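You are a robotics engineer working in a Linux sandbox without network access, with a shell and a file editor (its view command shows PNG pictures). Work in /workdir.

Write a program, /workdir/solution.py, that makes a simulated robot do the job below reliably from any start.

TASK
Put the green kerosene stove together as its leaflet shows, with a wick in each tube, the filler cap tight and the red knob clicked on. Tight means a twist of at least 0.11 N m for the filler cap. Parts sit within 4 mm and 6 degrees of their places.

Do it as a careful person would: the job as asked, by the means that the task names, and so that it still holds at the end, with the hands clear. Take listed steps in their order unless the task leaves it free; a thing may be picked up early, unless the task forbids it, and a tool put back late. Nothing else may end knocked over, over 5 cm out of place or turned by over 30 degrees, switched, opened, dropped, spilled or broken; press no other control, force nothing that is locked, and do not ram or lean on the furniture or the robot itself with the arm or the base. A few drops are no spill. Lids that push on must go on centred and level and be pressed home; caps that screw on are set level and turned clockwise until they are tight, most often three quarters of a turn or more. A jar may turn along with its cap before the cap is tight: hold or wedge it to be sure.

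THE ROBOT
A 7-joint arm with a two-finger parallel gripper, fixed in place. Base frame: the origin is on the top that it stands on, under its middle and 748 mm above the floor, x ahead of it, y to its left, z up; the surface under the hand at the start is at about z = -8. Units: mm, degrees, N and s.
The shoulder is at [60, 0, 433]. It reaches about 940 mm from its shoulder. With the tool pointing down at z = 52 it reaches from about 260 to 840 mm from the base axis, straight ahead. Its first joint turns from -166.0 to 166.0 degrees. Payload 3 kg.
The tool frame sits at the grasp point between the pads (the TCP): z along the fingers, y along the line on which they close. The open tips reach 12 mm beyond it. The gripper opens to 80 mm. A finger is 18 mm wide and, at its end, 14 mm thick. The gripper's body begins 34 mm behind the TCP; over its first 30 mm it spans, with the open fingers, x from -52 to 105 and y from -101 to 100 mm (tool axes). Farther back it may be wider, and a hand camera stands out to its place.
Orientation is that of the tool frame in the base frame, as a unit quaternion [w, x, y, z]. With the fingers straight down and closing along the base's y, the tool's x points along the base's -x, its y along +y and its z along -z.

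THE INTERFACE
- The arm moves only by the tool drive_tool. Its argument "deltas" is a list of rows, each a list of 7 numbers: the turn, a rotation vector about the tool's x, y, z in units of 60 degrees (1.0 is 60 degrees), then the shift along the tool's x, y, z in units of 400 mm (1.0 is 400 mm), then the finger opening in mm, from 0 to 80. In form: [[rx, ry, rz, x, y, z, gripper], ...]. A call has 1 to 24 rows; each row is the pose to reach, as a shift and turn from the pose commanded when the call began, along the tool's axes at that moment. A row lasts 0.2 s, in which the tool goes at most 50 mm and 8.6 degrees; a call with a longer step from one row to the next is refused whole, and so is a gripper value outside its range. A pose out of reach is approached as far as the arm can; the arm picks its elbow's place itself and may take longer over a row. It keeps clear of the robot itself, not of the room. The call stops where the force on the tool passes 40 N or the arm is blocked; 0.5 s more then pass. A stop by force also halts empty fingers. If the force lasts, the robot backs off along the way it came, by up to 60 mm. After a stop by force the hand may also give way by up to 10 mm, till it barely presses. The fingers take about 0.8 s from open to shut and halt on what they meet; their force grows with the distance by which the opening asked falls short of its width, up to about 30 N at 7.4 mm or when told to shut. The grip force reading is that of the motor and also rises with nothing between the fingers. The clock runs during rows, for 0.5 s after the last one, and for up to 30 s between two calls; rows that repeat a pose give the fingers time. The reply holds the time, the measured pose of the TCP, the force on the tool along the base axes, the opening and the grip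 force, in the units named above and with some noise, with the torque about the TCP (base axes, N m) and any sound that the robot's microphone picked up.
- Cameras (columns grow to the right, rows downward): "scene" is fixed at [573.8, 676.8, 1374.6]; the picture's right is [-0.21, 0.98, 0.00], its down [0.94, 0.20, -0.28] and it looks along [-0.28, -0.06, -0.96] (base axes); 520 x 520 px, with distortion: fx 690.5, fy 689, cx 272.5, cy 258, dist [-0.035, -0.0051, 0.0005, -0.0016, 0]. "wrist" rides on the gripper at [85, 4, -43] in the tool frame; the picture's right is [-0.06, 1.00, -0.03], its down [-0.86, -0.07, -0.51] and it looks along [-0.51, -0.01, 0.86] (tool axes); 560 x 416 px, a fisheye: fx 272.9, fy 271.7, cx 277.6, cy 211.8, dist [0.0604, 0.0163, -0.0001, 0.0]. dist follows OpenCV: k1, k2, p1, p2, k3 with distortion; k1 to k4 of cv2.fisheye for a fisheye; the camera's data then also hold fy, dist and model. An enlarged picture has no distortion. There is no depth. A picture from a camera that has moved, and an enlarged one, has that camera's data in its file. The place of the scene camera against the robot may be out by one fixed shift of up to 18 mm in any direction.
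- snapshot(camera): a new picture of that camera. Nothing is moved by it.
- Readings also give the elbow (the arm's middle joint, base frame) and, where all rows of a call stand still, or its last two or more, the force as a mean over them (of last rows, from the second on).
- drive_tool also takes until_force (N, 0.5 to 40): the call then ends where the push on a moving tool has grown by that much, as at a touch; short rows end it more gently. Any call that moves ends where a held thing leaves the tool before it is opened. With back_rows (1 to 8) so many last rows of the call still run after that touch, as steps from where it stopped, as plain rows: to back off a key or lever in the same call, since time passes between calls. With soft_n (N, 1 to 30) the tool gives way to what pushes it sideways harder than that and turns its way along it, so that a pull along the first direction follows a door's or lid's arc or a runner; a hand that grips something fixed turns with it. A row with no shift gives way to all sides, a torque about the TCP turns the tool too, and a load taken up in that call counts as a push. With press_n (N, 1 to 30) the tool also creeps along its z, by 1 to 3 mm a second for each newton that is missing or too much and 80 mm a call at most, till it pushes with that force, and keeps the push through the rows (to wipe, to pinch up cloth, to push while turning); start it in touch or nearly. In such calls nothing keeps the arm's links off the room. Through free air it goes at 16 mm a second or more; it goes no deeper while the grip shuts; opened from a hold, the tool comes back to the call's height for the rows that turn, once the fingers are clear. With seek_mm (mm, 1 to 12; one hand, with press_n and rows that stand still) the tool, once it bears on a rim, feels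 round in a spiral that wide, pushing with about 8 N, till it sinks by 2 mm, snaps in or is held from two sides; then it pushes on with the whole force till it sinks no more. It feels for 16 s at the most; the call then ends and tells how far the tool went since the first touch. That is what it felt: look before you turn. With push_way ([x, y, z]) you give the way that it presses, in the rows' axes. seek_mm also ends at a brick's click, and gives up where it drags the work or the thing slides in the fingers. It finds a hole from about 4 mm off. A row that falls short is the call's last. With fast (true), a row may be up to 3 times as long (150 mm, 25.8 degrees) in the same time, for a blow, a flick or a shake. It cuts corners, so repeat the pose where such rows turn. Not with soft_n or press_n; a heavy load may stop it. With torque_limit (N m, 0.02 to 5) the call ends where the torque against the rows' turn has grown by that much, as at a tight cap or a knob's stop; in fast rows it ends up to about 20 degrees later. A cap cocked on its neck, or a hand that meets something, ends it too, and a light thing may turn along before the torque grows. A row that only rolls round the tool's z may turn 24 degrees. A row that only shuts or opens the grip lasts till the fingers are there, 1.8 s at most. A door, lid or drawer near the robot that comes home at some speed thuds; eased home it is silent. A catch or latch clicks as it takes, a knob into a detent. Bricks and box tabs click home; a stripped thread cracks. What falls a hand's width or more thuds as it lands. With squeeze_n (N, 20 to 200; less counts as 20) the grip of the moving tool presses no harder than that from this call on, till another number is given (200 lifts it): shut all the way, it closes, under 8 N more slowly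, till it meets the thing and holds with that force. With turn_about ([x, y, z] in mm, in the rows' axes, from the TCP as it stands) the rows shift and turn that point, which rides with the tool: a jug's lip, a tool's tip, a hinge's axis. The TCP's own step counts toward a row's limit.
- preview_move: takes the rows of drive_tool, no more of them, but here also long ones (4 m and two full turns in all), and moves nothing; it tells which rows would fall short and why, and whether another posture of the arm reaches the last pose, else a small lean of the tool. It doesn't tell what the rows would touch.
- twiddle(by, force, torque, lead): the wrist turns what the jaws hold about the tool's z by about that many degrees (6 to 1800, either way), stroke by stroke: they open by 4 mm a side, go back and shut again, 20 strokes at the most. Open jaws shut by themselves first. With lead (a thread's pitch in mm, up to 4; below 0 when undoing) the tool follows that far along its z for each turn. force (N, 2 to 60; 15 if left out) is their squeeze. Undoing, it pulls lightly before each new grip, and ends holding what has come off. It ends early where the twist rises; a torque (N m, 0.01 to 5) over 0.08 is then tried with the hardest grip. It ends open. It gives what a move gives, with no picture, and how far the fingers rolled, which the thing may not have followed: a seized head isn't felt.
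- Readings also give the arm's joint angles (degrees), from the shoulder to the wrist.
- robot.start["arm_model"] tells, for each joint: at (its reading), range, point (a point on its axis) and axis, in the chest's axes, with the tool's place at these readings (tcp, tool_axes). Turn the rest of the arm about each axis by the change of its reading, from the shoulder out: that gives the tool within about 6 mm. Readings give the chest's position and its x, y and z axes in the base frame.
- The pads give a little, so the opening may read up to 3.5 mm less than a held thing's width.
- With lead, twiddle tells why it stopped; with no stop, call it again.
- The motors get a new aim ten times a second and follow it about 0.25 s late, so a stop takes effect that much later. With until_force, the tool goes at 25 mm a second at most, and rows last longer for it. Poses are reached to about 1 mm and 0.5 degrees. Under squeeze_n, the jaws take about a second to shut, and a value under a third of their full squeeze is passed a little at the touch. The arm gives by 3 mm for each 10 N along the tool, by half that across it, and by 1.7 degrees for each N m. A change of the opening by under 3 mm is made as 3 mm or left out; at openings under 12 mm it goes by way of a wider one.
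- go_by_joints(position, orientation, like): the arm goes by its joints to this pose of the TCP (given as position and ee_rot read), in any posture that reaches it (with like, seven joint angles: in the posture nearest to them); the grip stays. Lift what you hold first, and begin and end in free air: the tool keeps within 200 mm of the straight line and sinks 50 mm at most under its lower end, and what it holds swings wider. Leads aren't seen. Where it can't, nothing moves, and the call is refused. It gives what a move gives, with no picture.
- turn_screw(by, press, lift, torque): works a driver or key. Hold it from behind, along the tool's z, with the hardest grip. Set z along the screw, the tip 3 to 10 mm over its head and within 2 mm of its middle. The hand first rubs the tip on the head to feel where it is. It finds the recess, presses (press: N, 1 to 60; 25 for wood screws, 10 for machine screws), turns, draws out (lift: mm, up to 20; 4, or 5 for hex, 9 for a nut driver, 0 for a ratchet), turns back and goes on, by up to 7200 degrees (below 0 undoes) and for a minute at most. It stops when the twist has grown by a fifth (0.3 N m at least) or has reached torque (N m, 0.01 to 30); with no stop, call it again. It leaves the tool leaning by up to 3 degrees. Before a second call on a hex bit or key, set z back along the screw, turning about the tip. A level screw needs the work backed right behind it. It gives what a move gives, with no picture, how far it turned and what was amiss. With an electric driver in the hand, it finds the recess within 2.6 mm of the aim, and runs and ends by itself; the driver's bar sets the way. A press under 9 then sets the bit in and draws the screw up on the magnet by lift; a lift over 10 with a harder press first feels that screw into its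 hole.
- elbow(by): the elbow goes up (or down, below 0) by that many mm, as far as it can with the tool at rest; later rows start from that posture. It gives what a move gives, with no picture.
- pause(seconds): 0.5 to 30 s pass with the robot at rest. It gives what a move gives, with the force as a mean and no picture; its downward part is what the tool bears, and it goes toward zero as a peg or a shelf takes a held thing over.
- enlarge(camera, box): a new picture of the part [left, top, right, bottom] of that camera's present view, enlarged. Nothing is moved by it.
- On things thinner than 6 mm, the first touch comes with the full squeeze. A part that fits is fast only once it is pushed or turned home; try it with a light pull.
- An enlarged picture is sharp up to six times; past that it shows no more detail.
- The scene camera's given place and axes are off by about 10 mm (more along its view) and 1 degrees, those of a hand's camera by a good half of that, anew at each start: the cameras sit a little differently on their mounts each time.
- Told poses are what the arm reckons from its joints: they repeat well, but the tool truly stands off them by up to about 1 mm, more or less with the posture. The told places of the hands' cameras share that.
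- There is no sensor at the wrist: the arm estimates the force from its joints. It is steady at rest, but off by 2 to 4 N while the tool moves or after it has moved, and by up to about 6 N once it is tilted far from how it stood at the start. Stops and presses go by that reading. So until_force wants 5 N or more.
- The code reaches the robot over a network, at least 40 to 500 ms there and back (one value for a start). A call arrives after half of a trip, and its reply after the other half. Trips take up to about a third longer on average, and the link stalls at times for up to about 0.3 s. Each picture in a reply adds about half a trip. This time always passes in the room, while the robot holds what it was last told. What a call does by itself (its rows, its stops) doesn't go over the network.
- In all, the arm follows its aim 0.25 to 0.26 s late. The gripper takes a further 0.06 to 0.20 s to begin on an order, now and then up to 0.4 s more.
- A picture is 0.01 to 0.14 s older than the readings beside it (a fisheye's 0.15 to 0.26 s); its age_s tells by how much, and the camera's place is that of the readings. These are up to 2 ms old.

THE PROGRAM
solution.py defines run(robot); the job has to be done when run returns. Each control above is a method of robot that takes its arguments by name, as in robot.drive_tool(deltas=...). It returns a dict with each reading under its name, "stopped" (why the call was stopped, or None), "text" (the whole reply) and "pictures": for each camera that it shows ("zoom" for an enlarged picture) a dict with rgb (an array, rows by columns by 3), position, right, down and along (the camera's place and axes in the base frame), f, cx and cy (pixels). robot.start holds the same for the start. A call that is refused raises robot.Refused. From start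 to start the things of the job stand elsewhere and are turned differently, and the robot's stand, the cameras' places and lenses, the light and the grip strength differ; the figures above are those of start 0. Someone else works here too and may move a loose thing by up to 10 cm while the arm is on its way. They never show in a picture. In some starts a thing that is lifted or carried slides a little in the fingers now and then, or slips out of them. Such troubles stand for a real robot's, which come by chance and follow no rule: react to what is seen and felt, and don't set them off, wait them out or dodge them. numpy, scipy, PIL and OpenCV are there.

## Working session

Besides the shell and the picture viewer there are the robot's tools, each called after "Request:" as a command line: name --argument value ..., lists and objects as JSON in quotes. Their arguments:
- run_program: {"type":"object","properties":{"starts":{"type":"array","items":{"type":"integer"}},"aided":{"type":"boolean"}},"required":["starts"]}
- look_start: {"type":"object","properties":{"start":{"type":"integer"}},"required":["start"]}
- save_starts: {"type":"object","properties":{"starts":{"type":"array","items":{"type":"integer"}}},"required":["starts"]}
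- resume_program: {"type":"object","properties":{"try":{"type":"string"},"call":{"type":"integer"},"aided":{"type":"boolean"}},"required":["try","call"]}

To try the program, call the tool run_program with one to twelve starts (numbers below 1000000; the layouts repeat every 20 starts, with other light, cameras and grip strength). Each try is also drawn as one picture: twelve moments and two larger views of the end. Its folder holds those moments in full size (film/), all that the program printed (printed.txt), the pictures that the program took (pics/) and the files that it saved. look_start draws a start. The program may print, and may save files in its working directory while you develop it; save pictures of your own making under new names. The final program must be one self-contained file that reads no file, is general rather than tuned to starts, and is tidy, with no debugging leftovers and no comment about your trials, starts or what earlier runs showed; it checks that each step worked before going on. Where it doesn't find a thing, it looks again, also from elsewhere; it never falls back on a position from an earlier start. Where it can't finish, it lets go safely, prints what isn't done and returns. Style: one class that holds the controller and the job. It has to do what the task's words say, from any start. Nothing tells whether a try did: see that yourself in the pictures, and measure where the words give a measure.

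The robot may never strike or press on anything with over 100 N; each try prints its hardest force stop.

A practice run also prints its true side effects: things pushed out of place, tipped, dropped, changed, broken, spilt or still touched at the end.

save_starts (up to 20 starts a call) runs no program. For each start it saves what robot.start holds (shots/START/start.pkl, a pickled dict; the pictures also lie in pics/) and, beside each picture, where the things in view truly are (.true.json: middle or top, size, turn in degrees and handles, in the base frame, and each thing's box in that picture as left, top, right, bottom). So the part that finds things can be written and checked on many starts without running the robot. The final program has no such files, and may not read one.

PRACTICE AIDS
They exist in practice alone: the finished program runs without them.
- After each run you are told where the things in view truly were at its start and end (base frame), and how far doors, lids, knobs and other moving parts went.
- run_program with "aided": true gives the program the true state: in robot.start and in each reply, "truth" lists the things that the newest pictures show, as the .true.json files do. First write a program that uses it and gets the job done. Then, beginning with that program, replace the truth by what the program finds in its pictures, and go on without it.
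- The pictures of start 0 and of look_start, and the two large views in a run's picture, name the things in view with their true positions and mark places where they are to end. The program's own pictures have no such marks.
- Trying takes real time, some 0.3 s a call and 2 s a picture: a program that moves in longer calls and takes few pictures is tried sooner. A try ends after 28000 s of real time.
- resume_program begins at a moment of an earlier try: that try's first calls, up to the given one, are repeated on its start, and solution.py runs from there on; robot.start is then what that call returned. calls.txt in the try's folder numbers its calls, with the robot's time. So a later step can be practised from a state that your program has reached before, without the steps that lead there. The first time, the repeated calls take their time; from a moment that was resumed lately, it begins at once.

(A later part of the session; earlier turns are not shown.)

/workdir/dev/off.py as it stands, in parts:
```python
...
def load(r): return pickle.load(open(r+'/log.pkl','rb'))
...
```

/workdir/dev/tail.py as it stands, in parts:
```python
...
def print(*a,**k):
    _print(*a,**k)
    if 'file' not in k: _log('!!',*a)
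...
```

```bash
cd /workdir && sed -n 1,340p src/3_job.py
```

```text
# ---------------------------------------------------------------- the controller and the job

class StoveJob:
    """Drives the arm and assembles the stove. A step that goes wrong raises RuntimeError and is tried again."""

    def __init__(self, robot):
        self.robot = robot
        self.reply = self.tool = self.aim = None
        self.clicked = False
        self.note(robot.start)
        self.opening = 80.0
        self.lens = robot.snapshot(camera="wrist")["pictures"]["wrist"]
        self.mount = inv(self.tool) @ camera_pose(self.lens)
        self.fix = np.eye(4)
        self.scale = 1.0
        self.table = 0.0
        self.tank = None
        self.fitted = []
        self.loose = []
        self.load = None
        self.clutter = np.zeros((0, 3))
        self.ground = PLATE
        self.stations = self.first_views = None
        self.blocked = []

    # ------------------------------------------------------------ moving

    def note(self, reply):
        self.reply = reply
        self.tool = frame(reply["position"])
        self.tool[:3, :3] = Rotation.from_quat(np.roll(reply["ee_rot"], -1)).as_matrix()
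        self.aim = self.tool
        self.clicked |= bool(re.search("heard:.*(snap|click)", reply.get("text", "")))

    def rows(self, poses):
        """Rows count from the commanded pose, which self.aim keeps track of."""
        changes = [inv(self.aim) @ pose for pose in poses]
        return [np.r_[turn_of(change) / 60, change[:3, 3] / 400, self.opening].tolist() for change in changes]

    def drive(self, poses, **options):
        """One call through these poses."""
        self.note(self.robot.drive_tool(deltas=self.rows(poses), **options))
        miss = inv(poses[-1]) @ self.tool
        if not self.reply["stopped"] and "press_n" not in options and norm(miss[:3, 3]) < 8 and norm(turn_of(miss)) < 3:
            self.aim = poses[-1] @ frame(0.35 * miss[:3, 3], 0.35 * turn_of(miss))
        if self.load and self.reply["finger_gap"] < 0.4 * self.load.gap:
            self.load = None
            raise RuntimeError("it slipped out of the fingers")

    def follow(self, poses, **options):
        """Goes through the poses and tells whether it got to the last."""
        poses = in_rows(self.aim, poses)
        for first in range(0, len(poses), 23):
            leg = poses[first:first + 23]
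            self.drive(leg + leg[-1:], **options)
            if self.reply["stopped"] or apart(leg[-1], self.tool) > 8:
                return False
        return True

    def move(self, goal, step=40, **options):
        return self.follow(path(self.aim, goal, step), **options)

    def feel(self, goal, step=10):
        """Goes slowly to the goal, ending at a touch that is felt twice; tells whether it got there."""
        touched = None
        while not self.move(goal, step, until_force=6):
            if touched is not None and apart(touched, goal) < apart(self.tool, goal) + 1.5:
                return False
            touched, step = self.tool, min(step, 2.5)
        return True

    def settle(self, goal):
        for _ in range(3):
            if norm(goal[:2, 3] - self.tool[:2, 3]) > 0.5:
                self.move(goal, 5)

    def grip(self, squeeze=200):
        """Shuts the fingers and tells how wide they stay."""
        self.opening = 0.0
        for _ in range(3):
            self.drive([self.aim], squeeze_n=squeeze)
            if not self.reply["stopped"]:
                break
        return self.reply["finger_gap"]

    def release(self):
        self.opening, self.load = min(80.0, self.reply["finger_gap"] + 8), None
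        for _ in range(3):
            self.drive([self.aim])
            if not self.reply["stopped"]:
                break

    def obstacles(self, *without):
        """The tops of all that is known to stand around."""
        tops = [self.clutter, np.c_[PLATE, np.full(len(PLATE), 45)], circle(SHOULDER[:2], 85, 290, 40)]
        tops += [hull_of(part.model, part.pose) for part in self.loose if all(part is not other for other in without)]
        return np.vstack(tops + [hull_of(self.stove(), self.tank)])

    def nearby(self, pose, *without):
        tops = self.obstacles(*without)
        points = columns(tops[norm(tops[:, :2] - pose[:2, 3], axis=1) < 280], pose[2, 3] - 25)
        return points[np.unique(np.round(points / 5), axis=0, return_index=True)[1]]

    def route(self, goal):
        """Poses over all obstacles to the goal, or to as low over it as is clear. A load is carried low."""
        if self.tank is None:
            return path(self.aim, at_least(goal, 300), 35)
        spread, margin, least = (22, 12, 30) if self.load else (45, 25, 150)
        below = skyline(self.obstacles(), spread)

        def lift(placed):
            return (np.maximum(below(placed) + margin, self.table + least) - placed[:, 2]).max()

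        poses, heights = [self.aim] + path(self.aim, goal, 20), []
        for pose in poses:
            points = [box_points(*box, 15) for box in finger_boxes(self.reply["finger_gap"]) + body_boxes(pose)]
            points = np.vstack(points + ([hull_of(self.load.model, self.load.held)] if self.load else []))
            pose = raised(pose, lift(carry(pose, points)))
            heights.append(pose[2, 3] + max(0, lift(carry(eased(pose), points))))
        heights[0], heights[-1] = max(heights[0], self.aim[2, 3]), max(heights[-1], goal[2, 3])
        steps = np.abs(np.subtract.outer(range(len(poses)), range(len(poses))))
        heights = (heights - 20 * np.maximum(steps - 1, 0)).max(1)
        poses = [raised(pose, height - pose[2, 3]) for pose, height in zip(poses, heights)]
        return path(self.aim, poses[0], 25) + poses[1:]

    def rise(self, by):
        self.move(raised(self.aim, by), 10)

    def swing(self, goal):
        """Goes by the joints to a pose high in the air, into the posture with the elbow straight up."""
        if self.tool[2, 3] < 400:
            self.move(at_least(self.aim, 420))
        like = [azimuth(goal[:3, 3]), 0, 0, 110, 0, 70, -45 - wrist_turn(goal)]
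        turn = np.roll(Rotation.from_matrix(goal[:3, :3]).as_quat(), 1)
        try:
            self.note(self.robot.go_by_joints(position=goal[:3, 3].tolist(), orientation=turn.tolist(), like=like))
        except self.robot.Refused:
            self.move(goal)

    def fly(self, goal):
        """Goes along the route to the goal, after setting right an arm that has wound up."""
        around = azimuth(self.tool[:3, 3])
        aside = polar(1, around + 90) @ (self.reply["elbow"] - SHOULDER)[:2]
        if not self.load and (abs(aside) > 110 or abs(self.reply["joint angles"][2]) > 60):
            self.swing(downward(np.r_[SHOULDER[:2] + polar(520, around), 420], around + 45 + wrist_turn(goal)))
        if not self.follow(self.route(goal)) and (self.reply["stopped"] or not self.follow(self.route(goal))):
            self.blocked.append(goal)
            raise RuntimeError("the hand was stopped on its way")

    def lower(self, goal, step=10):
        if not self.feel(goal, step) and apart(goal, self.tool) > 3:
            raise RuntimeError("the hand met something on its way down")

    def best_in_reach(self, options):
        """The cheapest of some (cost, tool's pose, ...); a steep pose is first tried out without moving."""
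        for option in sorted(options, key=lambda option: option[0])[:120]:
            if tilt_of(option[1]) > 149:
                return option
            poses = path(self.aim, raised(option[1], 150), 100)
            rows = self.rows([eased(pose) for pose in poses[::len(poses) // 20 + 1]] + [option[1]])
            if "every row is in reach" in self.robot.preview_move(deltas=rows)["text"]:
                return option
        raise RuntimeError("it is out of reach")

    # ------------------------------------------------------------ looking

    def stove(self):
        return model_of("tank", self.scale, self.fitted)

    def look(self, point=None, radius=95):
        """A view from the wrist, enlarged around the point where that shows more."""
        half = np.inf
        if point is not None:
            eye = SimpleNamespace(lens=self.lens, pose=self.tool @ self.mount @ self.fix)
            half = self.lens["f"] * np.arctan(radius / norm(point - eye.pose[:3, 3]))
        if half < 165:
            middle = np.clip(project(eye, point), half, np.array(self.lens["rgb"].shape[1::-1]) - half)
            box = [int(edge) for edge in np.r_[middle - half, middle + half]]
            view = make_view(self.robot.enlarge(camera="wrist", box=box)["pictures"]["zoom"], self.fix)
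        else:
            view = make_view(self.robot.snapshot(camera="wrist")["pictures"]["wrist"], self.fix)
        view.tool = view.told @ inv(self.mount)
        blank_hand(view, view.tool, self.reply["finger_gap"])
        return view

    def overview(self, around, radius):
        """A wide view from high over the work."""
        slant = np.degrees(np.arctan2(520 - radius, 540) - np.arctan2(-self.mount[0, 2], self.mount[2, 2]))
        eye = np.r_[SHOULDER[:2] + polar(radius, around), 540]
        self.swing(downward(eye, around, slant) @ frame(-self.mount[:3, 3]))
        return self.look()

    def facing(self, point, heading, distance, pitch=0.0, roll=0.0):
        """The tool's pose from which its camera sees the point well clear of the fingers."""
        sight = distance * np.array([-np.sin(np.radians(26)), 0, np.cos(np.radians(26))])
        return downward(point, heading, pitch, roll) @ frame(-sight - self.mount[:3, 3])

    def inspect(self, model, pose, earlier=(), margin=10):
        """A close view of what is expected at the pose, from a new side where little hides it."""
        middle, radius = ball_of(model, pose)
        radius = max(95, radius + margin)
        distance = max(2.1 * radius, (self.table + 230 + 2 * margin - middle[2]) / 0.9)
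        screens = [(part.model, part.pose) for part in self.loose if apart(part.pose, pose) > 15]
        screens += [(self.stove(), self.tank)] * (model.shape != "tank")
        options = []
        for heading, pitch in product(heading_of(self.tool) + np.arange(0, 360, 20), (0, 20, -25, -50)):
            tool = self.facing(middle, heading, distance, pitch)
            eye = SimpleNamespace(pose=tool @ self.mount)
            if reachable(tool):
                covered = sum(hidden(eye, hull_of(model, pose), *screen).mean() for screen in screens)
                alike = sum(max(0, 1.5 - 2 * apart(eye.pose, view.pose) / distance) for view in earlier)
                turning = abs(wrist_turn(tool)) + abs(wrist_turn(tool) - wrist_turn(self.tool))
                options.append((covered + alike + abs(pitch) / 100 + turning / 1200, tool))
        if not options:
            raise RuntimeError("it can't be looked at")
        self.fly(cheapest(options)[1])
        view = self.look(middle, radius)
        view.screens = screens
        return view

    def calibrate(self):
        """Finds the tank, and by it the stove's size, the table's height and the camera mount's error."""
        start = azimuth(self.tool[:3, 3])
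        for around in np.clip(start + np.array([0, 30, -30, 70, -70]), -120, 120):
            view = self.overview(around, 500)
            grid = ground_grid(view.pose[:2, 3] - 500, view.pose[:2, 3] + 500, 2.5)
            hints = [hint for size in np.arange(0.88, 1.12, 0.025)
                     for hint in peaks(rim_map([view], grid, rims_of(model_of("tank", size), -5)), grid, 100, 1)]
            if self.measure_tank(max(hints, key=lambda hint: hint[0])[1]):
                return
        raise RuntimeError("the tank was not found")

    def measure_tank(self, near):
        views, sightings = [], []
        for turn, distance, pitch, roll in ((0, 330, -15, 0), (-80, 230, 0, 0), (0, 230, -22, -22),
                                            (0, 230, -22, 22), (95, 230, 0, 0), (0, 230, 0, 0)):
            middle = np.r_[near, 80]
            self.move(self.facing(middle, azimuth(middle) + turn, distance, pitch, roll))
            view = self.look(middle, 105)
            sighting = spot_bare_tank(view, near)
            if sighting[2] > 0.65:
                views.append(view)
                sightings.append(sighting)
                near = sightings[0][0][:2, 3]
            elif not views:
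                return False
        fix, tank, scale, stray = solve_mount(views, sightings)
        if len(views) < 5 or stray > 1.5:
            return False
        self.fix, self.tank, self.scale, self.table = fix, tank, scale, tank[2, 3]
        return True

    def track_tank(self, view, give=1.5):
        """Follows the tank, which slides easily, and tells whether it has stayed about where it was."""
        pose = refine([view], self.stove(), self.tank, (give, give, 0, 0, 0, give / 1.5), reaches=(6, 4, 2.5, 2))
        quality = support(view, self.stove(), pose)
        for other, rival in spot(view, self.stove(), self.tank[:3, 3], 120) if quality < 0.6 else []:
            if rival > quality + 0.04:
                pose, quality = other, rival
        if quality < 0.42:
            raise RuntimeError("the tank isn't where it was")
        self.tank, before = pose, self.tank
        return apart(pose, before) < 6

    def wanted(self, kind):
        """How many parts of this kind are still to be found."""
        known = [k for k, _ in self.fitted] + [part.kind for part in self.loose + [self.load] if part]
        return [k for k, _ in STEPS].count(kind) - known.count(kind)

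    def survey(self, missing=None, effort=0):
        """Looks over the whole work place for the loose parts and for whatever else stands there."""
        self.stations = self.stations or [azimuth(self.tank[:3, 3]) + turn for turn in range(-80, 61, 10)]
        views = [self.overview(around, (540, 440)[k % 2]) for k, around in enumerate(self.stations)]
        self.first_views = self.first_views or views
        grid = ground_grid(self.tank[:2, 3] - 640, self.tank[:2, 3] + 640, 2.0)
        self.clutter, self.loose = relief(views, grid, self.table), []
        self.track_tank(self.inspect(self.stove(), self.tank))
        for kind in ("stand", "shield", "outer", "inner", "wick", "spreader", "knob", "cap"):
            if kind != missing or kind == "wick":
                self.find(kind, views, grid)
        if missing:
            self.find_fallen(missing, views, grid, effort)
            self.find(missing, views, grid)
        for model, pose in [(part.model, part.pose) for part in self.loose] + [(self.stove(), self.tank)]:
            self.clutter = self.clutter[inside(self.clutter, hull_of(model, pose)) < -14]
            self.ground = np.vstack([self.ground, hull_of(model, pose)[:, :2]])

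    def find(self, kind, views, grid):
        """Has a close look at each place where the wide views suggest a standing part of this kind."""
        if not self.wanted(kind):
            return
        model = model_of("stored wick" if kind == "wick" else kind, self.scale)
        level = self.table + HOLDER_FLOOR * self.scale * (kind == "wick")
        hints = []
        for score, place in peaks(rim_map(views, grid, rims_of(model, level)), grid, 15, 12):
            pose = frame(np.r_[place, level])
            nearest = sorted(views, key=lambda view: apart(view.pose, pose))[:4]
            aside = min(abs(azimuth(view.pose[:3, 3]) - azimuth(place)) for view in views)
            if 150 < norm(place - SHOULDER[:2]) < 920 and aside < 8 and not self.taken(pose):
                hints.append((score + np.mean([match(view, model, pose, [pose])[0] + has_colour(view, model, pose) / 2
                                               for view in nearest]), pose))
        for _, hint in sorted(hints, key=lambda hint: -hint[0])[:3 + self.wanted(kind)]:
            close = []
            while len(close) < 2 and self.wanted(kind) and not self.taken(hint):
                try:
                    close.append(self.inspect(model, hint, close))
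                except RuntimeError:
                    break
                for pose, quality in spot(close[-1], model, hint[:3, 3], *((100, 12) if kind == "wick" else (20, 2))):
                    if quality > 0.72 and self.wanted(kind) and not self.taken(pose):
                        self.loose.append(SimpleNamespace(kind=kind, model=model, pose=pose))

    def find_fallen(self, kind, views, grid, effort):
        """Searches where the wide views show something new."""
        middle, radius = ball_of(model_of(kind, self.scale), frame((0, 0, self.table)))
        change = cv2.GaussianBlur(novelty(self.first_views, views, grid, middle[2]), (0, 0), radius / 3)
        change[norm(grid - self.tank[:2, 3], axis=2) < 108 * self.scale] /= 2
        for _, place in peaks(change, grid, 40 + radius, 2 + 2 * effort):
            if self.wanted(kind) and 200 < norm(place - SHOULDER[:2]) < 900:
                self.search(kind, place)

    def search(self, kind, place):
        """Looks from four sides for a part that lies anyhow near this place, on the table or on the stove."""
        model, near, views = model_of(kind, self.scale), frame(np.r_[place, self.table]), []
        for _ in range(4):
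            views.append(self.inspect(model, near, views, 70))
        known = [self.seat_pose(seat) for other, seat in self.fitted if other == kind]
        known += [part.pose for part in self.loose if part.kind == kind]
        for height in (0, 55, 110) if apart(near, self.tank) < 190 else (0,):
            for pose in spot_fallen(views, model, near[:3, 3] + (0, 0, height), self.table, known)[:1]:
                return self.loose.append(SimpleNamespace(kind=kind, model=model, pose=pose))

    def taken(self, pose):
        return apart(pose, self.tank) < 105 * self.scale or any(apart(pose, part.pose) < 15 for part in self.loose)

    # ------------------------------------------------------------ picking up

    def grips(self, part):
```

```bash
cd /workdir && sed -n 341,660p src/3_job.py
```

```text
        """All ways to take a part, as (tool's pose, grasp, part's pose). A sleeve's top is the end that is taken."""
        pose = part.pose if part.kind == "stand" else part.pose @ spin(bearing(part.pose[2]))
        turned_over = upended(pose, GRASPS[part.kind].mirror * self.scale)
        hull, fallen = hull_of(part.model, pose), tilt_of(pose) > 10
        floor, steepest = hull[:, 2].min() + 1.5, 105 if fallen else 28
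        for hold, end in ((GRASPS[part.kind], pose), (GRASPS_FROM_BELOW[part.kind], turned_over)):
            for pitch, heading, side in product(range(-steepest, steepest + 1, 7), range(0, 360, 10),
                                                {-hold.aside, hold.aside}):
                height = hold.tips * self.scale + polar(1, abs(pitch)) @ (12, 6)
                tool = end @ downward(np.r_[polar(side * self.scale, heading + 90), height], heading, pitch)
                lift = max(0, floor - tips_height(tool, hold.width * self.scale + 15))
                tool = frame(lift * np.r_[-end[:2, 2], 1]) @ tool
                if tilt_of(tool) > 112 and abs(tool[2, 1]) < 0.6 and lift < 12.5:
                    yield tool, hold, end if part.kind in SLEEVES else pose
        for pitch, heading in product(range(-28, 29, 7), range(0, 360, 10)) if tilt_of(pose) > 60 else ():
            tool = downward(ball_of(part.model, pose)[0], heading, pitch)
            width = np.ptp(hull @ tool[:3, 1])
            if width < 65:
                yield raised(tool, max(0, floor - tips_height(tool, 0))), grasp(0, width / self.scale, 0), pose

    def plan_grip(self, part, *without):
        """The grip that leaves the hand room and is nearest to the part's axis, as (cost, *grip)."""
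        hull, options = hull_of(part.model, part.pose), []
        points = self.nearby(frame(np.r_[hull[:, :2].mean(0), hull[:, 2].max() / 2]), part, *without)
        for tool, hold, pose in [grip for grip in self.grips(part) if reachable(grip[0])]:
            own = np.vstack([hull, columns(hull[norm(hull[:, :2] - tool[:2, 3], axis=1) > 30], tool[2, 3])])
            cost = self.strain(tool, hold.width * self.scale + 15, np.vstack([points, own]) if hold.aside else points)
            slant, skew = 180 - tilt_of(inv(tool) @ pose), abs(tool[2, 1]) + abs(tool[:, 1] @ pose[:, 2])
            options.append((cost + slant / 4 + max(0, slant - 30) / 4 + 20 * skew, tool, hold, pose))
        return self.best_in_reach(options)

    def strain(self, tool, opening, points):
        """A cost for how awkward a pose of the hand is, or has proved to be."""
        failed = sum(apart(tool, other) < 60 and norm(turn_of(inv(other) @ tool)) < 35 for other in self.blocked)
        return crowding(tool, opening, points, self.table) + (wrist_turn(tool) / 90) ** 2 + 6 * failed

    def pick(self, kind):
        """Takes a part so that it can be put on. One that has fallen over is stood up first."""
        for _ in range(10):
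            if not self.load:
                self.take(self.choose(kind))
            if self.load.kind == kind and self.load.upright:
                return
            other, place = self.load.kind, self.free_place()
            self.set_down(place)
            self.search(other, place)
        raise RuntimeError("it could not be stood up")

    def choose(self, kind):
        """The part of this kind that is easiest to get at, or else a loose neighbour that is in its way."""
        plans = [(self.plan_grip(part)[0], part) for part in self.loose if part.kind == kind]
        if not plans:
            raise RuntimeError("it was not found")
        cost, part = cheapest(plans)
        if cost > 18:
            plans += [(self.plan_grip(part, other)[0] + self.plan_grip(other)[0] + 12, other) for other in self.loose
                      if other.kind not in (kind, "wick") and apart(other.pose, part.pose) < 260]
        return cheapest(plans)[1]

    def free_place(self):
        """A place on the table, well in reach, where the load leaves room around the stove and the other parts."""
        radius = max(55, rims_of(self.load.model, 0)[0][0] if self.load.kind != "wick" else 0)
        beside = self.clutter[inside(self.clutter, self.ground) > -150, :2]
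        places = ground_grid(self.tool[:2, 3] - 450, self.tool[:2, 3] + 450, 10).reshape(-1, 2)
        room = np.minimum(KDTree(self.obstacles()[:, :2]).query(places)[0],
                          inside(places, np.vstack([self.ground, beside]))) - radius
        cost = (norm(places - self.tool[:2, 3], axis=1) / 20 + np.abs(norm(places - SHOULDER[:2], axis=1) - 520) / 10
                + np.maximum(60 - room, 0) / 2 + 10 * np.maximum(20 - room, 0))
        for pose, wanted in [(part.pose, 110) for part in self.loose] + [(self.tank, 170)]:
            cost += np.maximum(wanted + radius - norm(places - pose[:2, 3], axis=1), 0)
        return places[cost.argmin()]

    def set_down(self, place):
        """Sets what the hand holds on the table, as nearly upright as the hand allows."""
        self.track_load(self.look())
        points, options = self.nearby(frame(np.r_[place, self.table])), []
        for heading, pitch in product(range(0, 360, 15), range(-80, 81, 2)):
            pose = downward((0, 0, 0), heading, pitch) @ self.load.held
            foot = np.r_[ball_of(self.load.model, pose)[0][:2], hull_of(self.load.model, pose)[:, 2].min()]
            tool = downward(np.r_[place, self.table] - foot, heading, pitch)
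            tool = raised(tool, max(0, self.table + 1.5 - tips_height(tool, 0)))
            if reachable(tool):
                options.append((self.strain(tool, self.load.gap + 10, points) + tilt_of(pose) / 2, tool))
        tool = self.best_in_reach(options)[1]
        self.fly(tool)
        self.feel(tool, 3)
        self.release()
        self.move(self.aim @ frame((0, 0, -35)), 6)
        self.rise(100)

    def take(self, part):
        _, grip, hold, part.pose = self.plan_grip(part)
        held, back = inv(grip) @ part.pose, frame((0, 0, -30 * (tilt_of(part.pose) > 15) * bool(hold.aside)))
        self.opening = hold.width * self.scale + 15
        self.fly(raised(grip @ back, 90))
        self.confirm(part)
        self.lower(raised(part.pose @ inv(held) @ back, 40))
        self.confirm(part)
        if back[2, 3]:
            self.lower(part.pose @ inv(held) @ back, 3)
        self.lower(part.pose @ inv(held), 3)
        gap, upright = self.grip(), tilt_of(held) > 150
        if not max(0.25, upright * hold.width * self.scale - 4) < gap < hold.width * self.scale + 2.5:
            raise RuntimeError("the fingers did not close on it")
        self.loose = [other for other in self.loose if other is not part]
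        self.load = SimpleNamespace(kind=part.kind, gap=gap, held=inv(self.tool) @ part.pose, upright=upright,
                                    model=model_of("held wick" if part.kind == "wick" else part.kind, self.scale))
        self.load.held[1, 3] = held[1, 3]
        self.rise(30)

    def confirm(self, part):
        """Makes sure that a part still stands where it was seen."""
        hull = hull_of(part.model, part.pose)
        view = self.look(hull.mean(0), max(95, 1.1 * ball_of(part.model, part.pose)[1]))
        view.screens = [(other.model, other.pose) for other in self.loose if other is not part]
        view.screens.append((self.stove(), self.tank))
        pose = refine([view], part.model, part.pose, (0.6, 0.6, 0, 0, 0, 0.5), frame(hull.mean(0)), (6, 4, 2.5))
        if support(view, part.model, pose) < 0.5:
            raise RuntimeError("it isn't where it was")
        part.pose = pose

    # ------------------------------------------------------------ putting on

    def track_load(self, view):
        """Finds how the part sits between the fingers, where it may have slid or swung."""
        play = 1 if self.load.kind == "wick" else 5
        trials = [view.tool @ frame((x, 0, z), (0, swing, 0)) @ self.load.held
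                  for x, z, swing in product(range(-play, play + 1), range(-4, 10), range(-15, 16))]
        pose, _ = refit(view, self.load.model, view.tool @ self.load.held, trials,
                        (play / 6, 0.3, 1, 0.7, 1.5, 0.7), view.tool)
        self.load.held = inv(view.tool) @ pose

    def plan_turn(self, seat):
        """By how much the part is best turned on its seat, for the hand's sake."""
        points, options = self.nearby(seat), []
        for turn in range(0, 360, 120 if self.load.kind == "stand" else 10):
            tool = seat @ spin(turn) @ inv(self.load.held)
            options.append((self.strain(tool, self.load.gap + 10, points) - 100 * reachable(tool)
                            + abs(wrist_turn(tool) - wrist_turn(self.tool)) / 180, turn))
        return min(options)[1]

    def seat_pose(self, seat):
        return self.tank @ frame(self.scale * np.array(seat))

    def seated_tool(self, seat, turn):
        """Where the tool stands when what it holds is on its seat."""
        return self.seat_pose(seat) @ spin(turn) @ inv(self.load.held)

    def lowest(self, tool, kind):
        """The tool's pose, raised as far as is needed to keep the finger tips off the stove."""
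        return raised(tool, max(0, self.table + GRASPS[kind].floor * self.scale - tips_height(tool, -28)))

    def line_up(self, give):
        view = self.look()
        self.track_load(view)
        view.screens = [(self.load.model, view.tool @ self.load.held)]
        if not self.track_tank(view, give):
            raise RuntimeError("the tank has been moved")

    def place(self, kind, seat):
        """Lowers what the hand holds into its seat and lets it go there."""
        clear, guided = self.scale * np.array(ENTRIES[kind])
        turn = self.plan_turn(self.seat_pose(seat))
        self.fly(self.seated_tool(seat, turn))
        self.line_up(1.5)
        self.move(at_least(self.seated_tool(seat, turn), self.aim[2, 3]), 10)
        self.lower(raised(self.seated_tool(seat, turn), clear))
        self.line_up(0.3)
        goal = self.seated_tool(seat, turn)
        self.settle(raised(goal, clear))
        self.clicked = False
        if not self.feel(self.lowest(raised(goal, -1), kind), 2.5) and self.tool[2, 3] > goal[2, 3] + guided:
            self.drive([self.aim] * 3, press_n=8, seek_mm=3, push_way=(-self.aim[2, :3]).tolist())
            if self.tool[2, 3] > goal[2, 3] + guided:
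                raise RuntimeError("it did not go down into its seat")
        self.release()
        self.rise(25)

    def press(self, point, forces):
        """Presses on a point with the shut fingers, harder and harder until something clicks."""
        place = point + (0, 0, 12)
        points = self.nearby(frame(place))
        tool = min((downward(place, heading) for heading in range(0, 360, 10)),
                   key=lambda pose: self.strain(pose, 0, points) - 100 * reachable(pose))
        self.fly(tool)
        self.opening = 0.0
        self.lower(raised(tool, 6))
        self.feel(raised(tool, -1), 2)
        for force in forces:
            if not self.clicked:
                self.drive([self.aim] * 8, press_n=force)
        self.rise(35)

    def plan_strokes(self, place):
        """The heading from which the hand can turn clockwise about this place, and by how much."""
        points = self.nearby(frame(place))
        headings = azimuth(place) + 45 + np.arange(140, -121, -10)
        costs = [self.strain(downward(place, heading), 38 * self.scale, points) for heading in headings]
        _, first, count = min((max(costs[first:first + count + 1]) - count / 2, first, count)
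                              for count in range(3, 13) for first in range(len(headings) - count))
        return headings[first], 10 * count

    def twist(self):
        """Tries the cap with a short turn. Its twist is the torque that goes when the fingers open."""
        self.grip(24)
        self.drive([self.aim @ spin(angle) for angle in (2, 4, 6)])
        held = self.reply["ft_torque"][2]
        self.release()
        return held - self.reply["ft_torque"][2]

    def tighten(self, seat):
        """Screws the cap down in strokes that leave the hand room, until it is measured to be tight."""
        place = carry(self.seat_pose(seat), (0, 0, 12 + 10 * self.scale))
        heading, stroke = self.plan_strokes(place)
        opening = GRASPS["cap"].width * self.scale + 9
        self.fly(downward(place, heading))
        self.opening = opening
        self.lower(downward(place + (0, 0, 3), heading))
        for turn in range(0, 1440, stroke):
            self.opening = opening
            self.drive([self.aim])
            if not self.move(downward(place + (0, 0, max(0, 3 - turn / 180)), heading)):
                break
            self.note(self.robot.twiddle(by=stroke, force=20, torque=1.45 * TIGHT, lead=2))
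            if "twist" in (self.reply["stopped"] or ""):
                if any(self.twist() > 1.2 * TIGHT for _ in range(6)):
                    return
            elif self.reply["stopped"]:
                break
        raise RuntimeError("it did not get tight")

    def locate(self, kind, seat):
        """Looks for the part on or over its seat; gives its pose, or None."""
        model = model_of(kind, self.scale)
        view = self.inspect(model, self.seat_pose(seat))
        view.screens[-1] = (model, self.seat_pose(seat))
        self.track_tank(view)
        view.screens[-1] = (self.stove(), self.tank)
        leans = [0] if kind == "wick" else range(-8, 9, 2)
        trials = [self.seat_pose(seat) @ frame((0, 0, height), (a, b, 0))
                  for height, a, b in product(range(0, ENTRIES[kind][0], 2), leans, leans)]
        pose, quality = refit(view, model, self.seat_pose(seat), trials, (0.5, 0.5, 1, 1, 1, 0))
        return pose if quality > 0.55 else None

    def is_home(self, pose, seat):
        return pose is not None and apart(pose, self.seat_pose(seat)) < 2.5 and tilt_of(pose) < 4

    def secure(self, kind, seat, pose):
        """Tightens, clicks or nudges a part that is in its seat, and tells whether it is home then."""
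        if kind == "cap":
            self.tighten(seat)
        elif kind == "knob":
            self.press(carry(pose, (0, 0, 17.8 * self.scale)), (14, 22, 30, 30))
            if not self.clicked:
                raise RuntimeError("it did not click")
        elif self.is_home(pose, seat):
            return True
        else:
            self.clicked = False
            self.press(max(hull_of(model_of(kind, self.scale), pose), key=lambda point: point[2]), (6,))
        return self.is_home(self.locate(kind, seat), seat)

    # ------------------------------------------------------------ the job

    def withdraw(self):
        """Gets the hand up and clear, after a setback or at the end."""
        self.blocked.append(self.tool)
        for _ in range(3):
            try:
                if not self.load and self.opening < 1:
                    self.release()
                self.rise(30)
                return self.fly(at_least(self.aim, 300))
            except RuntimeError as why:
                print(f"While drawing back: {why}")

    def fit(self, kind, seat):
        """One step of the leaflet."""
        for attempt in range(4):
            try:
                pose = self.locate(kind, seat) if attempt and not self.load else None
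                if pose is None:
                    if attempt and not self.load:
                        self.survey(kind, attempt)
                    self.pick(kind)
                    self.place(kind, seat)
                    pose = self.locate(kind, seat)
                if pose is None or not self.secure(kind, seat, pose):
                    raise RuntimeError("it does not sit on its seat")
                return self.fitted.append((kind, seat))
            except (RuntimeError, self.robot.Refused) as why:
                print(f"{NAMES[kind]}: {why}")
                self.withdraw()
        raise RuntimeError(f"the {NAMES[kind]} could not be put on")

    def assemble(self):
        try:
            self.calibrate()
            self.survey()
            for kind, seat in STEPS:
                self.fit(kind, seat)
            print("The stove is put together.")
        except (RuntimeError, self.robot.Refused) as why:
            print(f"Stopped: {why}. Not done:", ", ".join(NAMES[kind] for kind, _ in STEPS[len(self.fitted):]))
            if self.load:
                self.set_down(self.free_place())
        self.withdraw()


def run(robot):
    StoveJob(robot).assemble()
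```

```bash
cd /workdir && cat dev/tail.py dev/x4.py dev/sm.sh dev/mk.sh
```

```text
# ================================================================ development harness
import pickle, traceback, time, sys
np.set_printoptions(precision=1, suppress=True, linewidth=200)
_NM={'cap':'filler cap','knob':'wick knob','spreader':'flame spreader','stand':'pot stand','shield':'heat shield','outer':'outer flame sleeve','inner':'inner flame sleeve','wick':'stove wick','stored wick':'stove wick','tank':'stove tank'}
_L=SimpleNamespace(f=None,pics=[],job=None,n=0,t=0)
def _log(*a):
    print(*a,file=_L.f,flush=True)
def _who(n=3):
    f=sys._getframe(2); out=[]
    while f:
        if isinstance(f.f_locals.get('self'),StoveJob) and f.f_code.co_name not in('drive','assemble','fit','look','move') and f.f_code.co_name[0] not in '<_': out.append(f.f_code.co_name)
        f=f.f_back
    return '<'.join(out[:n])
class _Proxy:
    def __init__(s,r): s.r=r; s.start=r.start; s.Refused=r.Refused
    def __getattr__(s,name):
        def call(**k):
            _L.n+=1
            r=getattr(s.r,name)(**k)
            if name in('snapshot','enlarge'):
                p=list(r['pictures'].values())[0]; p['idx']=len(_L.pics); p['truth']=r.get('truth'); j=_L.job
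                q=dict(p); q['rgb']=cv2.imencode('.png',p['rgb'])[1]
                _L.pics.append(dict(pic=q,who=_who(),fits=[],call=_L.n,state=pickle.dumps({a:b for a,b in vars(j).items() if not callable(b) and a not in('robot','lens','reply','clutter','first_views','ground')}) if j else None,gap=j and j.reply['finger_gap']))
            elif 'position' in r:
                ex=[l[:330] for l in r['text'].split('\n') if not l.startswith(('time','position','ee_rot','contact_f','ft_t','finger_','joint','elbow','chest','mean f','stops so'))]
                ex=[e[:60] if e.startswith('stopped in row') and 'force on the tool' in e else e for e in ex]
                T=frame(); T[:3,:3]=Rotation.from_quat(np.roll(r['ee_rot'],-1)).as_matrix()
                _log('%d t%.0f'%(_L.n,r['time']),_who(),name if name!='drive_tool' else '',np.array(r['position']),'h%.0f'%heading_of(T),'F',np.array(r['contact_force']),'Mz',r['ft_torque'][2],'g',r['finger_gap'],r['finger_force'],'el%.0f,%.0f'%(r['elbow'][2],np.dot(np.array(r['elbow'][:2])-SHOULDER[:2],polar(1,azimuth(np.array(r['position']))+90))),'j%.0f,%.0f,%.0f,%.0f'%tuple(np.array(r['joint angles'])[[0,1,2,6]]),*ex,*(['STOP='+str(r['stopped'])[:25]] if name=='twiddle' else []))
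            elif 'every row is in' not in r['text']: _log(_L.n,name,r['text'][:200].replace(chr(10),' '))
            return r
        return call
_support=support
def support(view,model,pose,*a,**k):
    q=_support(view,model,pose,*a,**k); i=view.lens.get('idx')
    if sys._getframe(1).f_code.co_name in('<lambda>','<genexpr>') or i is None: return q
    _L.pics[i]['fits'].append((model,pose,q,list(view.screens)))
    top=max(d.high for d in SHAPES[model.shape]) if model.shape!='stand' else 143
    c=carry(pose,[0,0,top/2*model.scale]); T=[t for t in view.lens.get('truth') or [] if t['name']==_NM.get(model.shape)]
    e=''
    if T:
        t=min(T,key=lambda t:norm(c-t['centre'])); e='err %s tilt %s'%(c-t['centre'],t['tilt'])+(' yaw %.1f'%(wrap(3*(bearing(pose[:,0])-t['yaw']))/3) if model.shape in('tank','stand') else '')
    x=''
    if 'track_load' in _who():
        d=inv(view.tool)@pose@inv(_L.job.load.held); x='slide %s %s'%(d[:3,3],turn_of(d))
    _log('   #%d'%i,_who(2),model.shape,'%.2f'%q,pose[:3,3],'tilt %.1f'%tilt_of(pose),'yaw %.1f'%bearing(pose[:,0]) if model.shape in('tank','stand') else '',e,x)
    return q
_polish=polish
def polish(views,model,pose):
    pose,q=_polish(views,model,pose); top=max(d.high for d in SHAPES[model.shape]) if model.shape!='stand' else 143
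    c=carry(pose,[0,0,top/2*model.scale]); T=[t for v in views for t in v.lens.get('truth') or [] if t['name']==_NM.get(model.shape)]
    t=T and min(T,key=lambda t:norm(c-t['centre']))
    for v in views: _L.pics[v.lens['idx']]['fits'].append((model,pose,q,list(v.screens)))
    _L.pol.append((q,'#%d %s q%.2f %s tilt %.0f'%(views[0].lens['idx'],model.shape,q,c,tilt_of(pose))+(' err %s tilt %s'%(c-t['centre'],t['tilt']) if t else '')))
    return pose,q
_sf=spot_fallen
def spot_fallen(*a):
    _L.pol=[(0,'nothing')]; r=_sf(*a); _log('   FALLEN',a[2],max(_L.pol)[1],len(r)); return r
_print=print
def print(*a,**k):
    _print(*a,**k)
    if 'file' not in k: _log('!!',*a)
def _wrapm(name,fmt):
    f=getattr(StoveJob,name)
    def _g(self,*a,**k):
        r=f(self,*a,**k); _log('  >',name,fmt(self,r,*a)); return r
    setattr(StoveJob,name,_g)
_wrapm('plan_grip',lambda j,r,p,*a:'%s cost %.1f turn %.0f tilt %.0f slant %.0f'%(p.kind,r[0],wrist_turn(r[1]),180-tilt_of(r[1]),180-tilt_of(inv(r[1])@r[3])))
_wrapm('twist',lambda j,r:'%.2f'%r)
_wrapm('plan_strokes',lambda j,r,p:'%s cost %s'%(r,np.array([crowding(downward(p,r[0]-k),38*j.scale,j.nearby(frame(p)),j.table) for k in range(0,r[1]+1,10)])))
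_wrapm('plan_turn',lambda j,r,s:'cost %.1f'%crowding(s@spin(r)@inv(j.load.held),j.load.gap+10,j.nearby(s),j.table))
_wrapm('measure_tank',lambda j,r,*a:'%s s %.3f table %.1f'%(r,j.scale,j.table))
def run(robot):
    _L.f=open('dev.txt','w'); t0=time.time()
    try:
        _L.job=StoveJob(_Proxy(robot))
        _main(_L.job)
    except Exception:
        print(traceback.format_exc()[-700:])
    finally:
        pickle.dump(dict(pics=_L.pics,clutter=_L.job.clutter,lens=_L.job.lens),open('log.pkl','wb'))
        _log('real',time.time()-t0,'cpu',time.process_time())
def _main(j): j.assemble()
def _main(j):
    j.calibrate(); j.survey(); rng=np.random.default_rng(int(abs(j.tank[0,3])*1000)); done=set(); place=j.place
    def dropping(kind,seat):
        if kind in done: return place(kind,seat)
        done.add(kind); o=j.tool[:3,3]; d=j.tank[:3,3]-o; R=rims_of(model_of(kind if kind!='wick' else 'cap',1),0)[0][0]
        g=frame(np.r_[unit(d[:2])*max(0,norm(d[:2])-120-R)*rng.uniform(.2,1)+polar(rng.uniform(0,30),azimuth(o)+180),-60])@j.aim
        g=downward(g[:3,3],heading_of(g),rng.choice([-55,-45,-30,25])); _log('INJECT',kind)
        if not reachable(g): g=downward(g[:3,3],azimuth(o),40)
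        j.fly(g); j.rise(rng.uniform(0,25)*(kind in('cap','knob','spreader'))); j.release(); j.move(j.aim@frame((0,0,-30)),10)
        raise RuntimeError('injected')
    j.place=dropping; j.tighten=lambda seat:None; home=j.is_home; j.is_home=lambda p,s:home(p,s) or (p is not None and s==STEPS[0][1])
    for kind,seat in STEPS[:3]+STEPS[7:]:
        try:
            if kind=='wick' and 'wick' in done:
                fallen=[p for p in j.loose if p.model.shape=='wick']
                if not fallen: continue
                ch=j.choose; j.choose=lambda k:([p for p in j.loose if p.model.shape=='wick'] or [ch(k)])[0]
                try: j.fit(kind,seat)
                finally: j.choose=ch
            elif kind!='spreader' or any(k=='inner' for k,_ in j.fitted): j.fit(kind,seat)
            _log('RESULT ok',kind)
        except RuntimeError as e: _log('RESULT FAIL',kind)
_print=lambda *a,**k:(_L.f.write(' '.join(map(str,a))+'\n'),_L.f.flush()) if 'file' in k else None
#!/bin/sh
# sm.sh RUN_prefix pattern [B] [A]: compact grep in the logs
grep -n -B${3:-0} -A${4:-0} -- "$2" runs/$1*/dev.txt | sed 's/^runs.[0-9]*_start//; s/.dev.txt//; s/ el[0-9][-0-9,]* j[-0-9,]*//; s/: the force on the tool changed.*/ TOUCH/; s/  */ /g' | cut -c1-${W:-170}
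#!/bin/sh
# mk.sh [extra.py]: solution.py with the dev harness;  mk.sh final: clean
cd /workdir
if [ "$1" = final ]; then cat src/[0-9]*.py > solution.py; else cat src/[0-9]*.py dev/tail.py $@ > solution.py; fi
python -m pyflakes solution.py 2>/dev/null | grep -v "redefinition" ; python -c "import ast;ast.parse(open('solution.py').read())"; wc -l solution.py
```

```bash
cd /workdir && for s in 1 4; do echo == $s; W=135 dev/sm.sh 022_start$s/ 'RESULT\|!!\|INJECT' ; done 2>&1 | head -120; ls runs/022_start1
```

```text
== 1
grep: runs/022_start1/*/dev.txt: No such file or directory
== 4
grep: runs/022_start4/*/dev.txt: No such file or directory
calls.txt
dev.txt
film
film.png
log.pkl
pics
printed.txt
solution.py
```

```bash
cd /workdir && for s in 1 4 15 16 18; do echo == $s; grep -n 'RESULT\|!!\|INJECT' runs/022_start$s/dev.txt | grep -v injected | cut -c1-70 | sed 's/!! [a-z ]*: /!/; s/RESULT //' | tr '\n' '|'; echo; done
```

```text
== 1
83:INJECT cap|251:ok cap|261:INJECT knob|400:ok knob|415:INJECT wick|523:ok wick|533:INJECT inner|806:ok inner|817:!it slipped out of the fingers|984:!the hand was stopped on its way|988:!! While drawing back: the hand was stopped on its way|992:!! While drawing back: the hand was stopped on its way|998:!the hand was stopped on its way|1002:!! While drawing back: the hand was stopped on its way|1006:!! While drawing back: the hand was stopped on its way|1010:!! While drawing back: the hand was stopped on its way|1013:!the hand was stopped on its way|1017:!! While drawing back: the hand was stopped on its way|1021:!! While drawing back: the hand was stopped on its way|1024:FAIL spreader|1029:!the hand was stopped on its way|1033:!! While drawing back: the hand was stopped on its way|1037:!! While drawing back: the hand was stopped on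 its way|1041:!! While drawing back: the hand was stopped on its way|1044:!the hand was stopped on its way|1050:!the hand was stopped on its way|1055:!the hand was stopped on its way|1058:FAIL outer|1063:!the hand was stopped on its way|1068:!the hand was stopped on its way|1073:!the hand was stopped on its way|1078:!the hand was stopped on its way|1081:FAIL shield|1086:!the hand was stopped on its way|1090:!! While drawing back: the hand was stopped on its way|1094:!! While drawing back: the hand was stopped on its way|1098:!! While drawing back: the hand was stopped on its way|1101:!the hand was stopped on its way|1105:!! While drawing back: the hand was stopped on its way|1109:!! While drawing back: the hand was stopped on its way|1113:!! While drawing back: the hand was stopped on its way|1116:!the hand was stopped on its way|1120:!! While drawing back: the hand was stopped on its way|1124:!! While drawing back: the hand was stopped on its way|1128:!! While drawing back: the hand was stopped on its way|1131:!the hand was stopped on its way|1135:FAIL stand|
== 4
83:INJECT cap|155:!the hand was stopped on its way|159:!! While drawing back: the hand was stopped on its way|163:!! While drawing back: the hand was stopped on its way|167:!! While drawing back: the hand was stopped on its way|170:!the hand was stopped on its way|174:!! While drawing back: the hand was stopped on its way|178:!! While drawing back: the hand was stopped on its way|182:!! While drawing back: the hand was stopped on its way|185:!the hand was stopped on its way|189:!! While drawing back: the hand was stopped on its way|193:!! While drawing back: the hand was stopped on its way|197:!! While drawing back: the hand was stopped on its way|198:FAIL cap|203:!the hand was stopped on its way|209:!the hand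 was stopped on its way|214:!the hand was stopped on its way|219:!the hand was stopped on its way|222:FAIL knob|232:!the hand was stopped on its way|237:!the hand was stopped on its way|242:!the hand was stopped on its way|247:!the hand was stopped on its way|250:FAIL wick|260:!the hand was stopped on its way|265:!the hand was stopped on its way|270:!the hand was stopped on its way|275:!the hand was stopped on its way|278:FAIL wick|283:!the hand was stopped on its way|288:!the hand was stopped on its way|293:!the hand was stopped on its way|298:!the hand was stopped on its way|301:FAIL inner|302:ok spreader|307:!the hand was stopped on its way|312:!the hand was stopped on its way|317:!the hand was stopped on its way|322:!the hand was stopped on its way|325:FAIL outer|330:!the hand was stopped on its way|416:INJECT shield|548:ok shield|558:INJECT stand|707:!the hand met something on its way down|817:!the hand was stopped on its way|912:!it isn't where it was|915:FAIL stand|
== 15
87:INJECT cap|198:!it was not found|316:!it was not found|410:!it isn't where it was|413:FAIL cap|423:INJECT knob|536:!the hand was stopped on its way|543:!the hand was stopped on its way|550:!the hand was stopped on its way|553:FAIL knob|566:!the hand was stopped on its way|712:INJECT wick|922:ok wick|946:!the hand was stopped on its way|1143:ok wick|1153:INJECT inner|1311:!the hand was stopped on its way|1481:!the hand was stopped on its way|1649:!the hand was stopped on its way|1654:FAIL inner|1655:ok spreader|1667:INJECT outer|1826:!the hand met something on its way down|2003:!the hand met something on its way down|2206:ok outer|2211:!it isn't where it was|2438:!it was not found|2620:!the hand was stopped on its way|2850:!it isn't where it was|2853:FAIL shield|2864:INJECT stand|3050:!it was not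 found|3227:!it was not found|3374:!it isn't where it was|3377:FAIL stand|
== 16
80:INJECT cap|209:ok cap|219:INJECT knob|329:!the hand met something on its way down|550:ok knob|565:INJECT wick|675:ok wick|713:INJECT inner|830:!the hand was stopped on its way|836:!! While drawing back: the hand was stopped on its way|908:!the hand was stopped on its way|979:!the hand was stopped on its way|982:FAIL inner|983:ok spreader|994:INJECT outer|1151:!the hand was stopped on its way|1237:!the hand was stopped on its way|1322:!the hand was stopped on its way|1325:FAIL outer|1336:INJECT shield|1463:!the hand was stopped on its way|1597:!the hand was stopped on its way|1755:!the hand was stopped on its way|1758:FAIL shield|1768:INJECT stand|1948:!it was not found|2104:!the hand was stopped on its way|2301:!the hand met something on its way down|2304:FAIL stand|
== 18
83:INJECT cap|392:!it slipped out of the fingers|464:!the hand was stopped on its way|468:!the hand was stopped on its way|473:FAIL cap|484:INJECT knob|593:!the hand was stopped on its way|597:!the hand was stopped on its way|695:!the hand was stopped on its way|698:FAIL knob|707:!the hand was stopped on its way|829:INJECT wick|1093:ok wick|1099:!it isn't where it was|1335:!the hand was stopped on its way|1571:ok wick|1581:INJECT inner|1831:!the hand was stopped on its way|2046:!the hand was stopped on its way|2305:!the hand was stopped on its way|2308:FAIL inner|2309:ok spreader|2321:INJECT outer|2611:!the hand was stopped on its way|2615:!the hand was stopped on its way|2958:ok outer|2968:INJECT shield|3265:!it was not found|3560:!the hand was stopped on its way|3839:!the hand was stopped on its way|3842:FAIL shield|3853:INJECT stand|4154:!it was not found|4505:ok stand|
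```

```bash
cd /workdir && sed -n 978,990p runs/022_start1/dev.txt | cut -c1-330; echo; sed -n 148,160p runs/022_start4/dev.txt | cut -c1-330
```

```text
734 t1769 follow<fly<inspect  [254.6 534.2 275. ] h-22 F [0.  0.9 0.9] Mz -0.13 g 8.0 0.0 el710,-5 j62,18,12,119
   FALLEN [428.1 462.5  -1.3] #249 spreader q0.63 [424.5 452.2  33.2] tilt 121 err [-103.5  157.2   21.2] tilt 0 0
736 t1783 follow<fly<inspect  [373.3 351.  331.2] h-42 F [ 0.4  2.3 -0.6] Mz 0.02 g 8.0 0.0 el753,-4 j24,-3,17,61
738 t1787 follow<fly<inspect  [147.1 393.1 274.7] h-2 F [-0.1  2.1  0.2] Mz -0.11 g 8.0 0.0 el756,32 j50,-10,33,107
740 t1792 follow<fly<inspect  [393.3 253.7 247.8] h102 F [-0.8  1.4  0.7] Mz -0.06 g 8.0 0.0 el699,-86 j-2,22,29,88 out of reach, approached as far as the arm can: row 17 (row 17: joint 5, 6 at its end (1 is at the shoulder); short by 10.0 mm and 2.0 degrees)
741 t1793 follow<fly<inspect  [394.5 251.1 248. ] h103 F [-1.   1.7  0.5] Mz -0.1 g 8.0 0.2 el698,-88 j-3,22,29,86 out of reach, approached as far as the arm can: row 2 (row 2: joint 5, 6 at its end (1 is at the shoulder); short by 15.0 mm and 4.0 degrees)
!! spreader: the hand was stopped on its way
742 t1794 follow<rise<withdraw  [393.4 251.1 253.9] h104 F [0.  1.2 0.3] Mz -0.03 g 8.0 0.1 el703,-85 j-3,21,29,86 out of reach, approached as far as the arm can: row 2 (row 2: joint 5, 6 at its end (1 is at the shoulder); short by 9.0 mm and 1.0 degrees)
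743 t1795 follow<fly<withdraw  [392.6 251.8 258.6] h103 F [-0.4  1.7  0.1] Mz -0.06 g 8.0 0.1 el704,-87 j-6,21,33,89 out of reach, approached as far as the arm can: row 2 (row 2: joint 5, 6 at its end (1 is at the shoulder); short by 21.0 mm and 0.0 degrees)
744 t1796 follow<fly<withdraw  [391.7 251.2 262.8] h103 F [-0.2  1.8 -0.1] Mz 0.05 g 8.0 0.0 el707,-86 j-7,20,34,88 out of reach, approached as far as the arm can: row 2 (row 2: joint 5, 6 at its end (1 is at the shoulder); short by 17.0 mm and 0.0 degrees)
!! While drawing back: the hand was stopped on its way
745 t1797 follow<rise<withdraw  [390.3 250.7 268.4] h103 F [-0.5  1.2 -0.1] Mz -0.18 g 8.0 0.1 el710,-84 j-8,19,34,87 out of reach, approached as far as the arm can: row 2 (row 2: joint 5, 6 at its end (1 is at the shoulder); short by 9.0 mm and 1.0 degrees)
746 t1798 follow<fly<withdraw  [390.2 250.7 271.6] h103 F [0.3 1.8 0.4] Mz -0.06 g 8.0 0.1 el713,-82 j-8,18,34,87 out of reach, approached as far as the arm can: row 1 (row 1: joint 5, 6 at its end (1 is at the shoulder); short by 8.0 mm and 0.0 degrees)

   #57 find<survey knob 0.96 [289.4 477.7  -6.2] tilt 0.0  err [0.4 0.7 0.1] tilt 0 
   #57 find<survey knob 0.38 [294.2 469.2  -6.2] tilt 0.0  err [ 5.2 -7.8  0.1] tilt 0 
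148 t352 follow<fly<inspect  [226.8 255.6 320.9] h63 F [-0.2  1.2 -1.4] Mz -0.03 g 34.9 0.1 el739,-16 j61,-35,-5,-2
150 t358 follow<fly<inspect  [357.8 364.  321.2] h-158 F [-0.4  0.3 -0.3] Mz -0.15 g 34.9 0.0 el754,-5 j63,-4,-12,-151
152 t362 follow<fly<inspect  [424.3 211.9 271.4] h142 F [-0.8  0.7 -0.3] Mz -0.06 g 34.9 0.0 el750,-9 j48,-1,-23,-135
154 t368 follow<fly<inspect  [140.3 391.9 229.4] h3 F [-1.5  1.1 -1.2] Mz -0.06 g 34.9 0.0 el691,95 j118,24,-28,-77 out of reach, approached as far as the arm can: row 22 (row 22: joint 5, 6 at its end (1 is at the shoulder); short by 28.0 mm and 7.0 degrees)
155 t369 follow<fly<inspect  [137.9 391.6 228.5] h3 F [ 0.   0.3 -1.3] Mz -0.06 g 34.9 0.1 el690,95 j118,24,-28,-76 out of reach, approached as far as the arm can: row 2 (row 2: joint 5, 6 at its end (1 is at the shoulder); short by 11.0 mm and 4.0 degrees)
!! filler cap: the hand was stopped on its way
156 t370 follow<rise<withdraw  [138.7 390.2 235.1] h2 F [-0.4  0.6 -1.3] Mz -0.19 g 34.9 0.0 el695,94 j119,23,-29,-75 out of reach, approached as far as the arm can: row 2 (row 2: joint 5, 6 at its end (1 is at the shoulder); short by 9.0 mm and 1.0 degrees)
157 t371 follow<fly<withdraw  [138.6 390.1 238.9] h2 F [-0.8  0.8 -1.9] Mz -0.07 g 34.9 0.0 el698,91 j119,22,-29,-75 out of reach, approached as far as the arm can: row 2 (row 2: joint 5, 6 at its end (1 is at the shoulder); short by 21.0 mm and 0.0 degrees)
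158 t372 follow<fly<withdraw  [139.7 388.7 242.6] h3 F [-0.6 -0.1 -2. ] Mz -0.04 g 34.9 0.1 el700,93 j121,22,-31,-76 out of reach, approached as far as the arm can: row 2 (row 2: joint 5, 6 at its end (1 is at the shoulder); short by 17.0 mm and 0.0 degrees)
!! While drawing back: the hand was stopped on its way
159 t374 follow<rise<withdraw  [140.1 388.1 248.4] h3 F [-1.2  1.2 -2.1] Mz -0.19 g 34.9 0.1 el704,89 j121,21,-31,-76 out of reach, approached as far as the arm can: row 2 (row 2: joint 5, 6 at its end (1 is at the shoulder); short by 9.0 mm and 1.0 degrees)
```

```bash
cd /workdir && python -c "
import pickle,pprint
s=pickle.load(open('shots/0/start.pkl','rb'))
pprint.pprint(s['arm_model'],width=200)
print(s.keys())
"; grep -h -o 'joint [0-9, ]* at its end\|(row [0-9]*: [a-z][^;)]*' runs/022_start*/dev.txt | sed 's/(row [0-9]*: //' | sort | uniq -c | sort -rn | head; grep -c . runs/022_start4/calls.txt; sed -n 150,156p runs/022_start4/calls.txt | cut -c1-300
```

```text
{'at': [68.65, -5.17, 23.32, 145.6, 3.25, 39.11, 89.38],
 'axis': [[0.0, 0.0, 1.0], [-0.9314, 0.3641, 0.0], [-0.0328, -0.0839, 0.9959], [-0.9988, -0.0329, -0.0357], [0.0069, 0.6319, -0.775], [-0.9999, 0.0111, 0.0002], [-0.0001, 0.0015, -1.0]],
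 'point': [[60.0, 0.0, 0.0], [60.0, 0.0, 0.0], [49.6, -26.5, 314.7], [46.7, 55.6, 321.6], [45.4, 362.2, 76.0], [45.4, 362.2, 76.0], [46.3, 450.3, -30.8]],
 'range': [[-164.0, 164.0], [-99.0, 99.0], [-164.0, 164.0], [6.0, 174.0], [-164.0, 164.0], [-33.0, 179.0], [-209.0, 119.0]],
 'slides': [False, False, False, False, False, False, False],
 'tcp': [46.3, 450.5, -130.8],
 'tool_axes': [[-1.0, 0.0003, 0.0001], [0.0003, 1.0, 0.0015], [-0.0001, 0.0015, -1.0]]}
dict_keys(['stopped', 'text', 'time', 'position', 'ee_rot', 'contact_force', 'ft_torque', 'finger_gap', 'finger_force', 'joint angles', 'elbow', 'chest position', 'chest axes', 'pictures', 'arm_model'])
    165 joint 5, 6 at its end (1 is at the shoulder
     71 the arm would meet the robot's body
     56 joint 2, 7 at its end (1 is at the shoulder
     33 joint 6, 7 at its end (1 is at the shoulder
      5 joint 5, 6, 7 at its end (1 is at the shoulder
      1 the arm is stretched
790
150 372.3 s drive_tool
151 373.5 s drive_tool
152 374.5 s drive_tool
153 375.6 s drive_tool
154 376.8 s drive_tool
155 377.8 s drive_tool
156 378.9 s drive_tool
```

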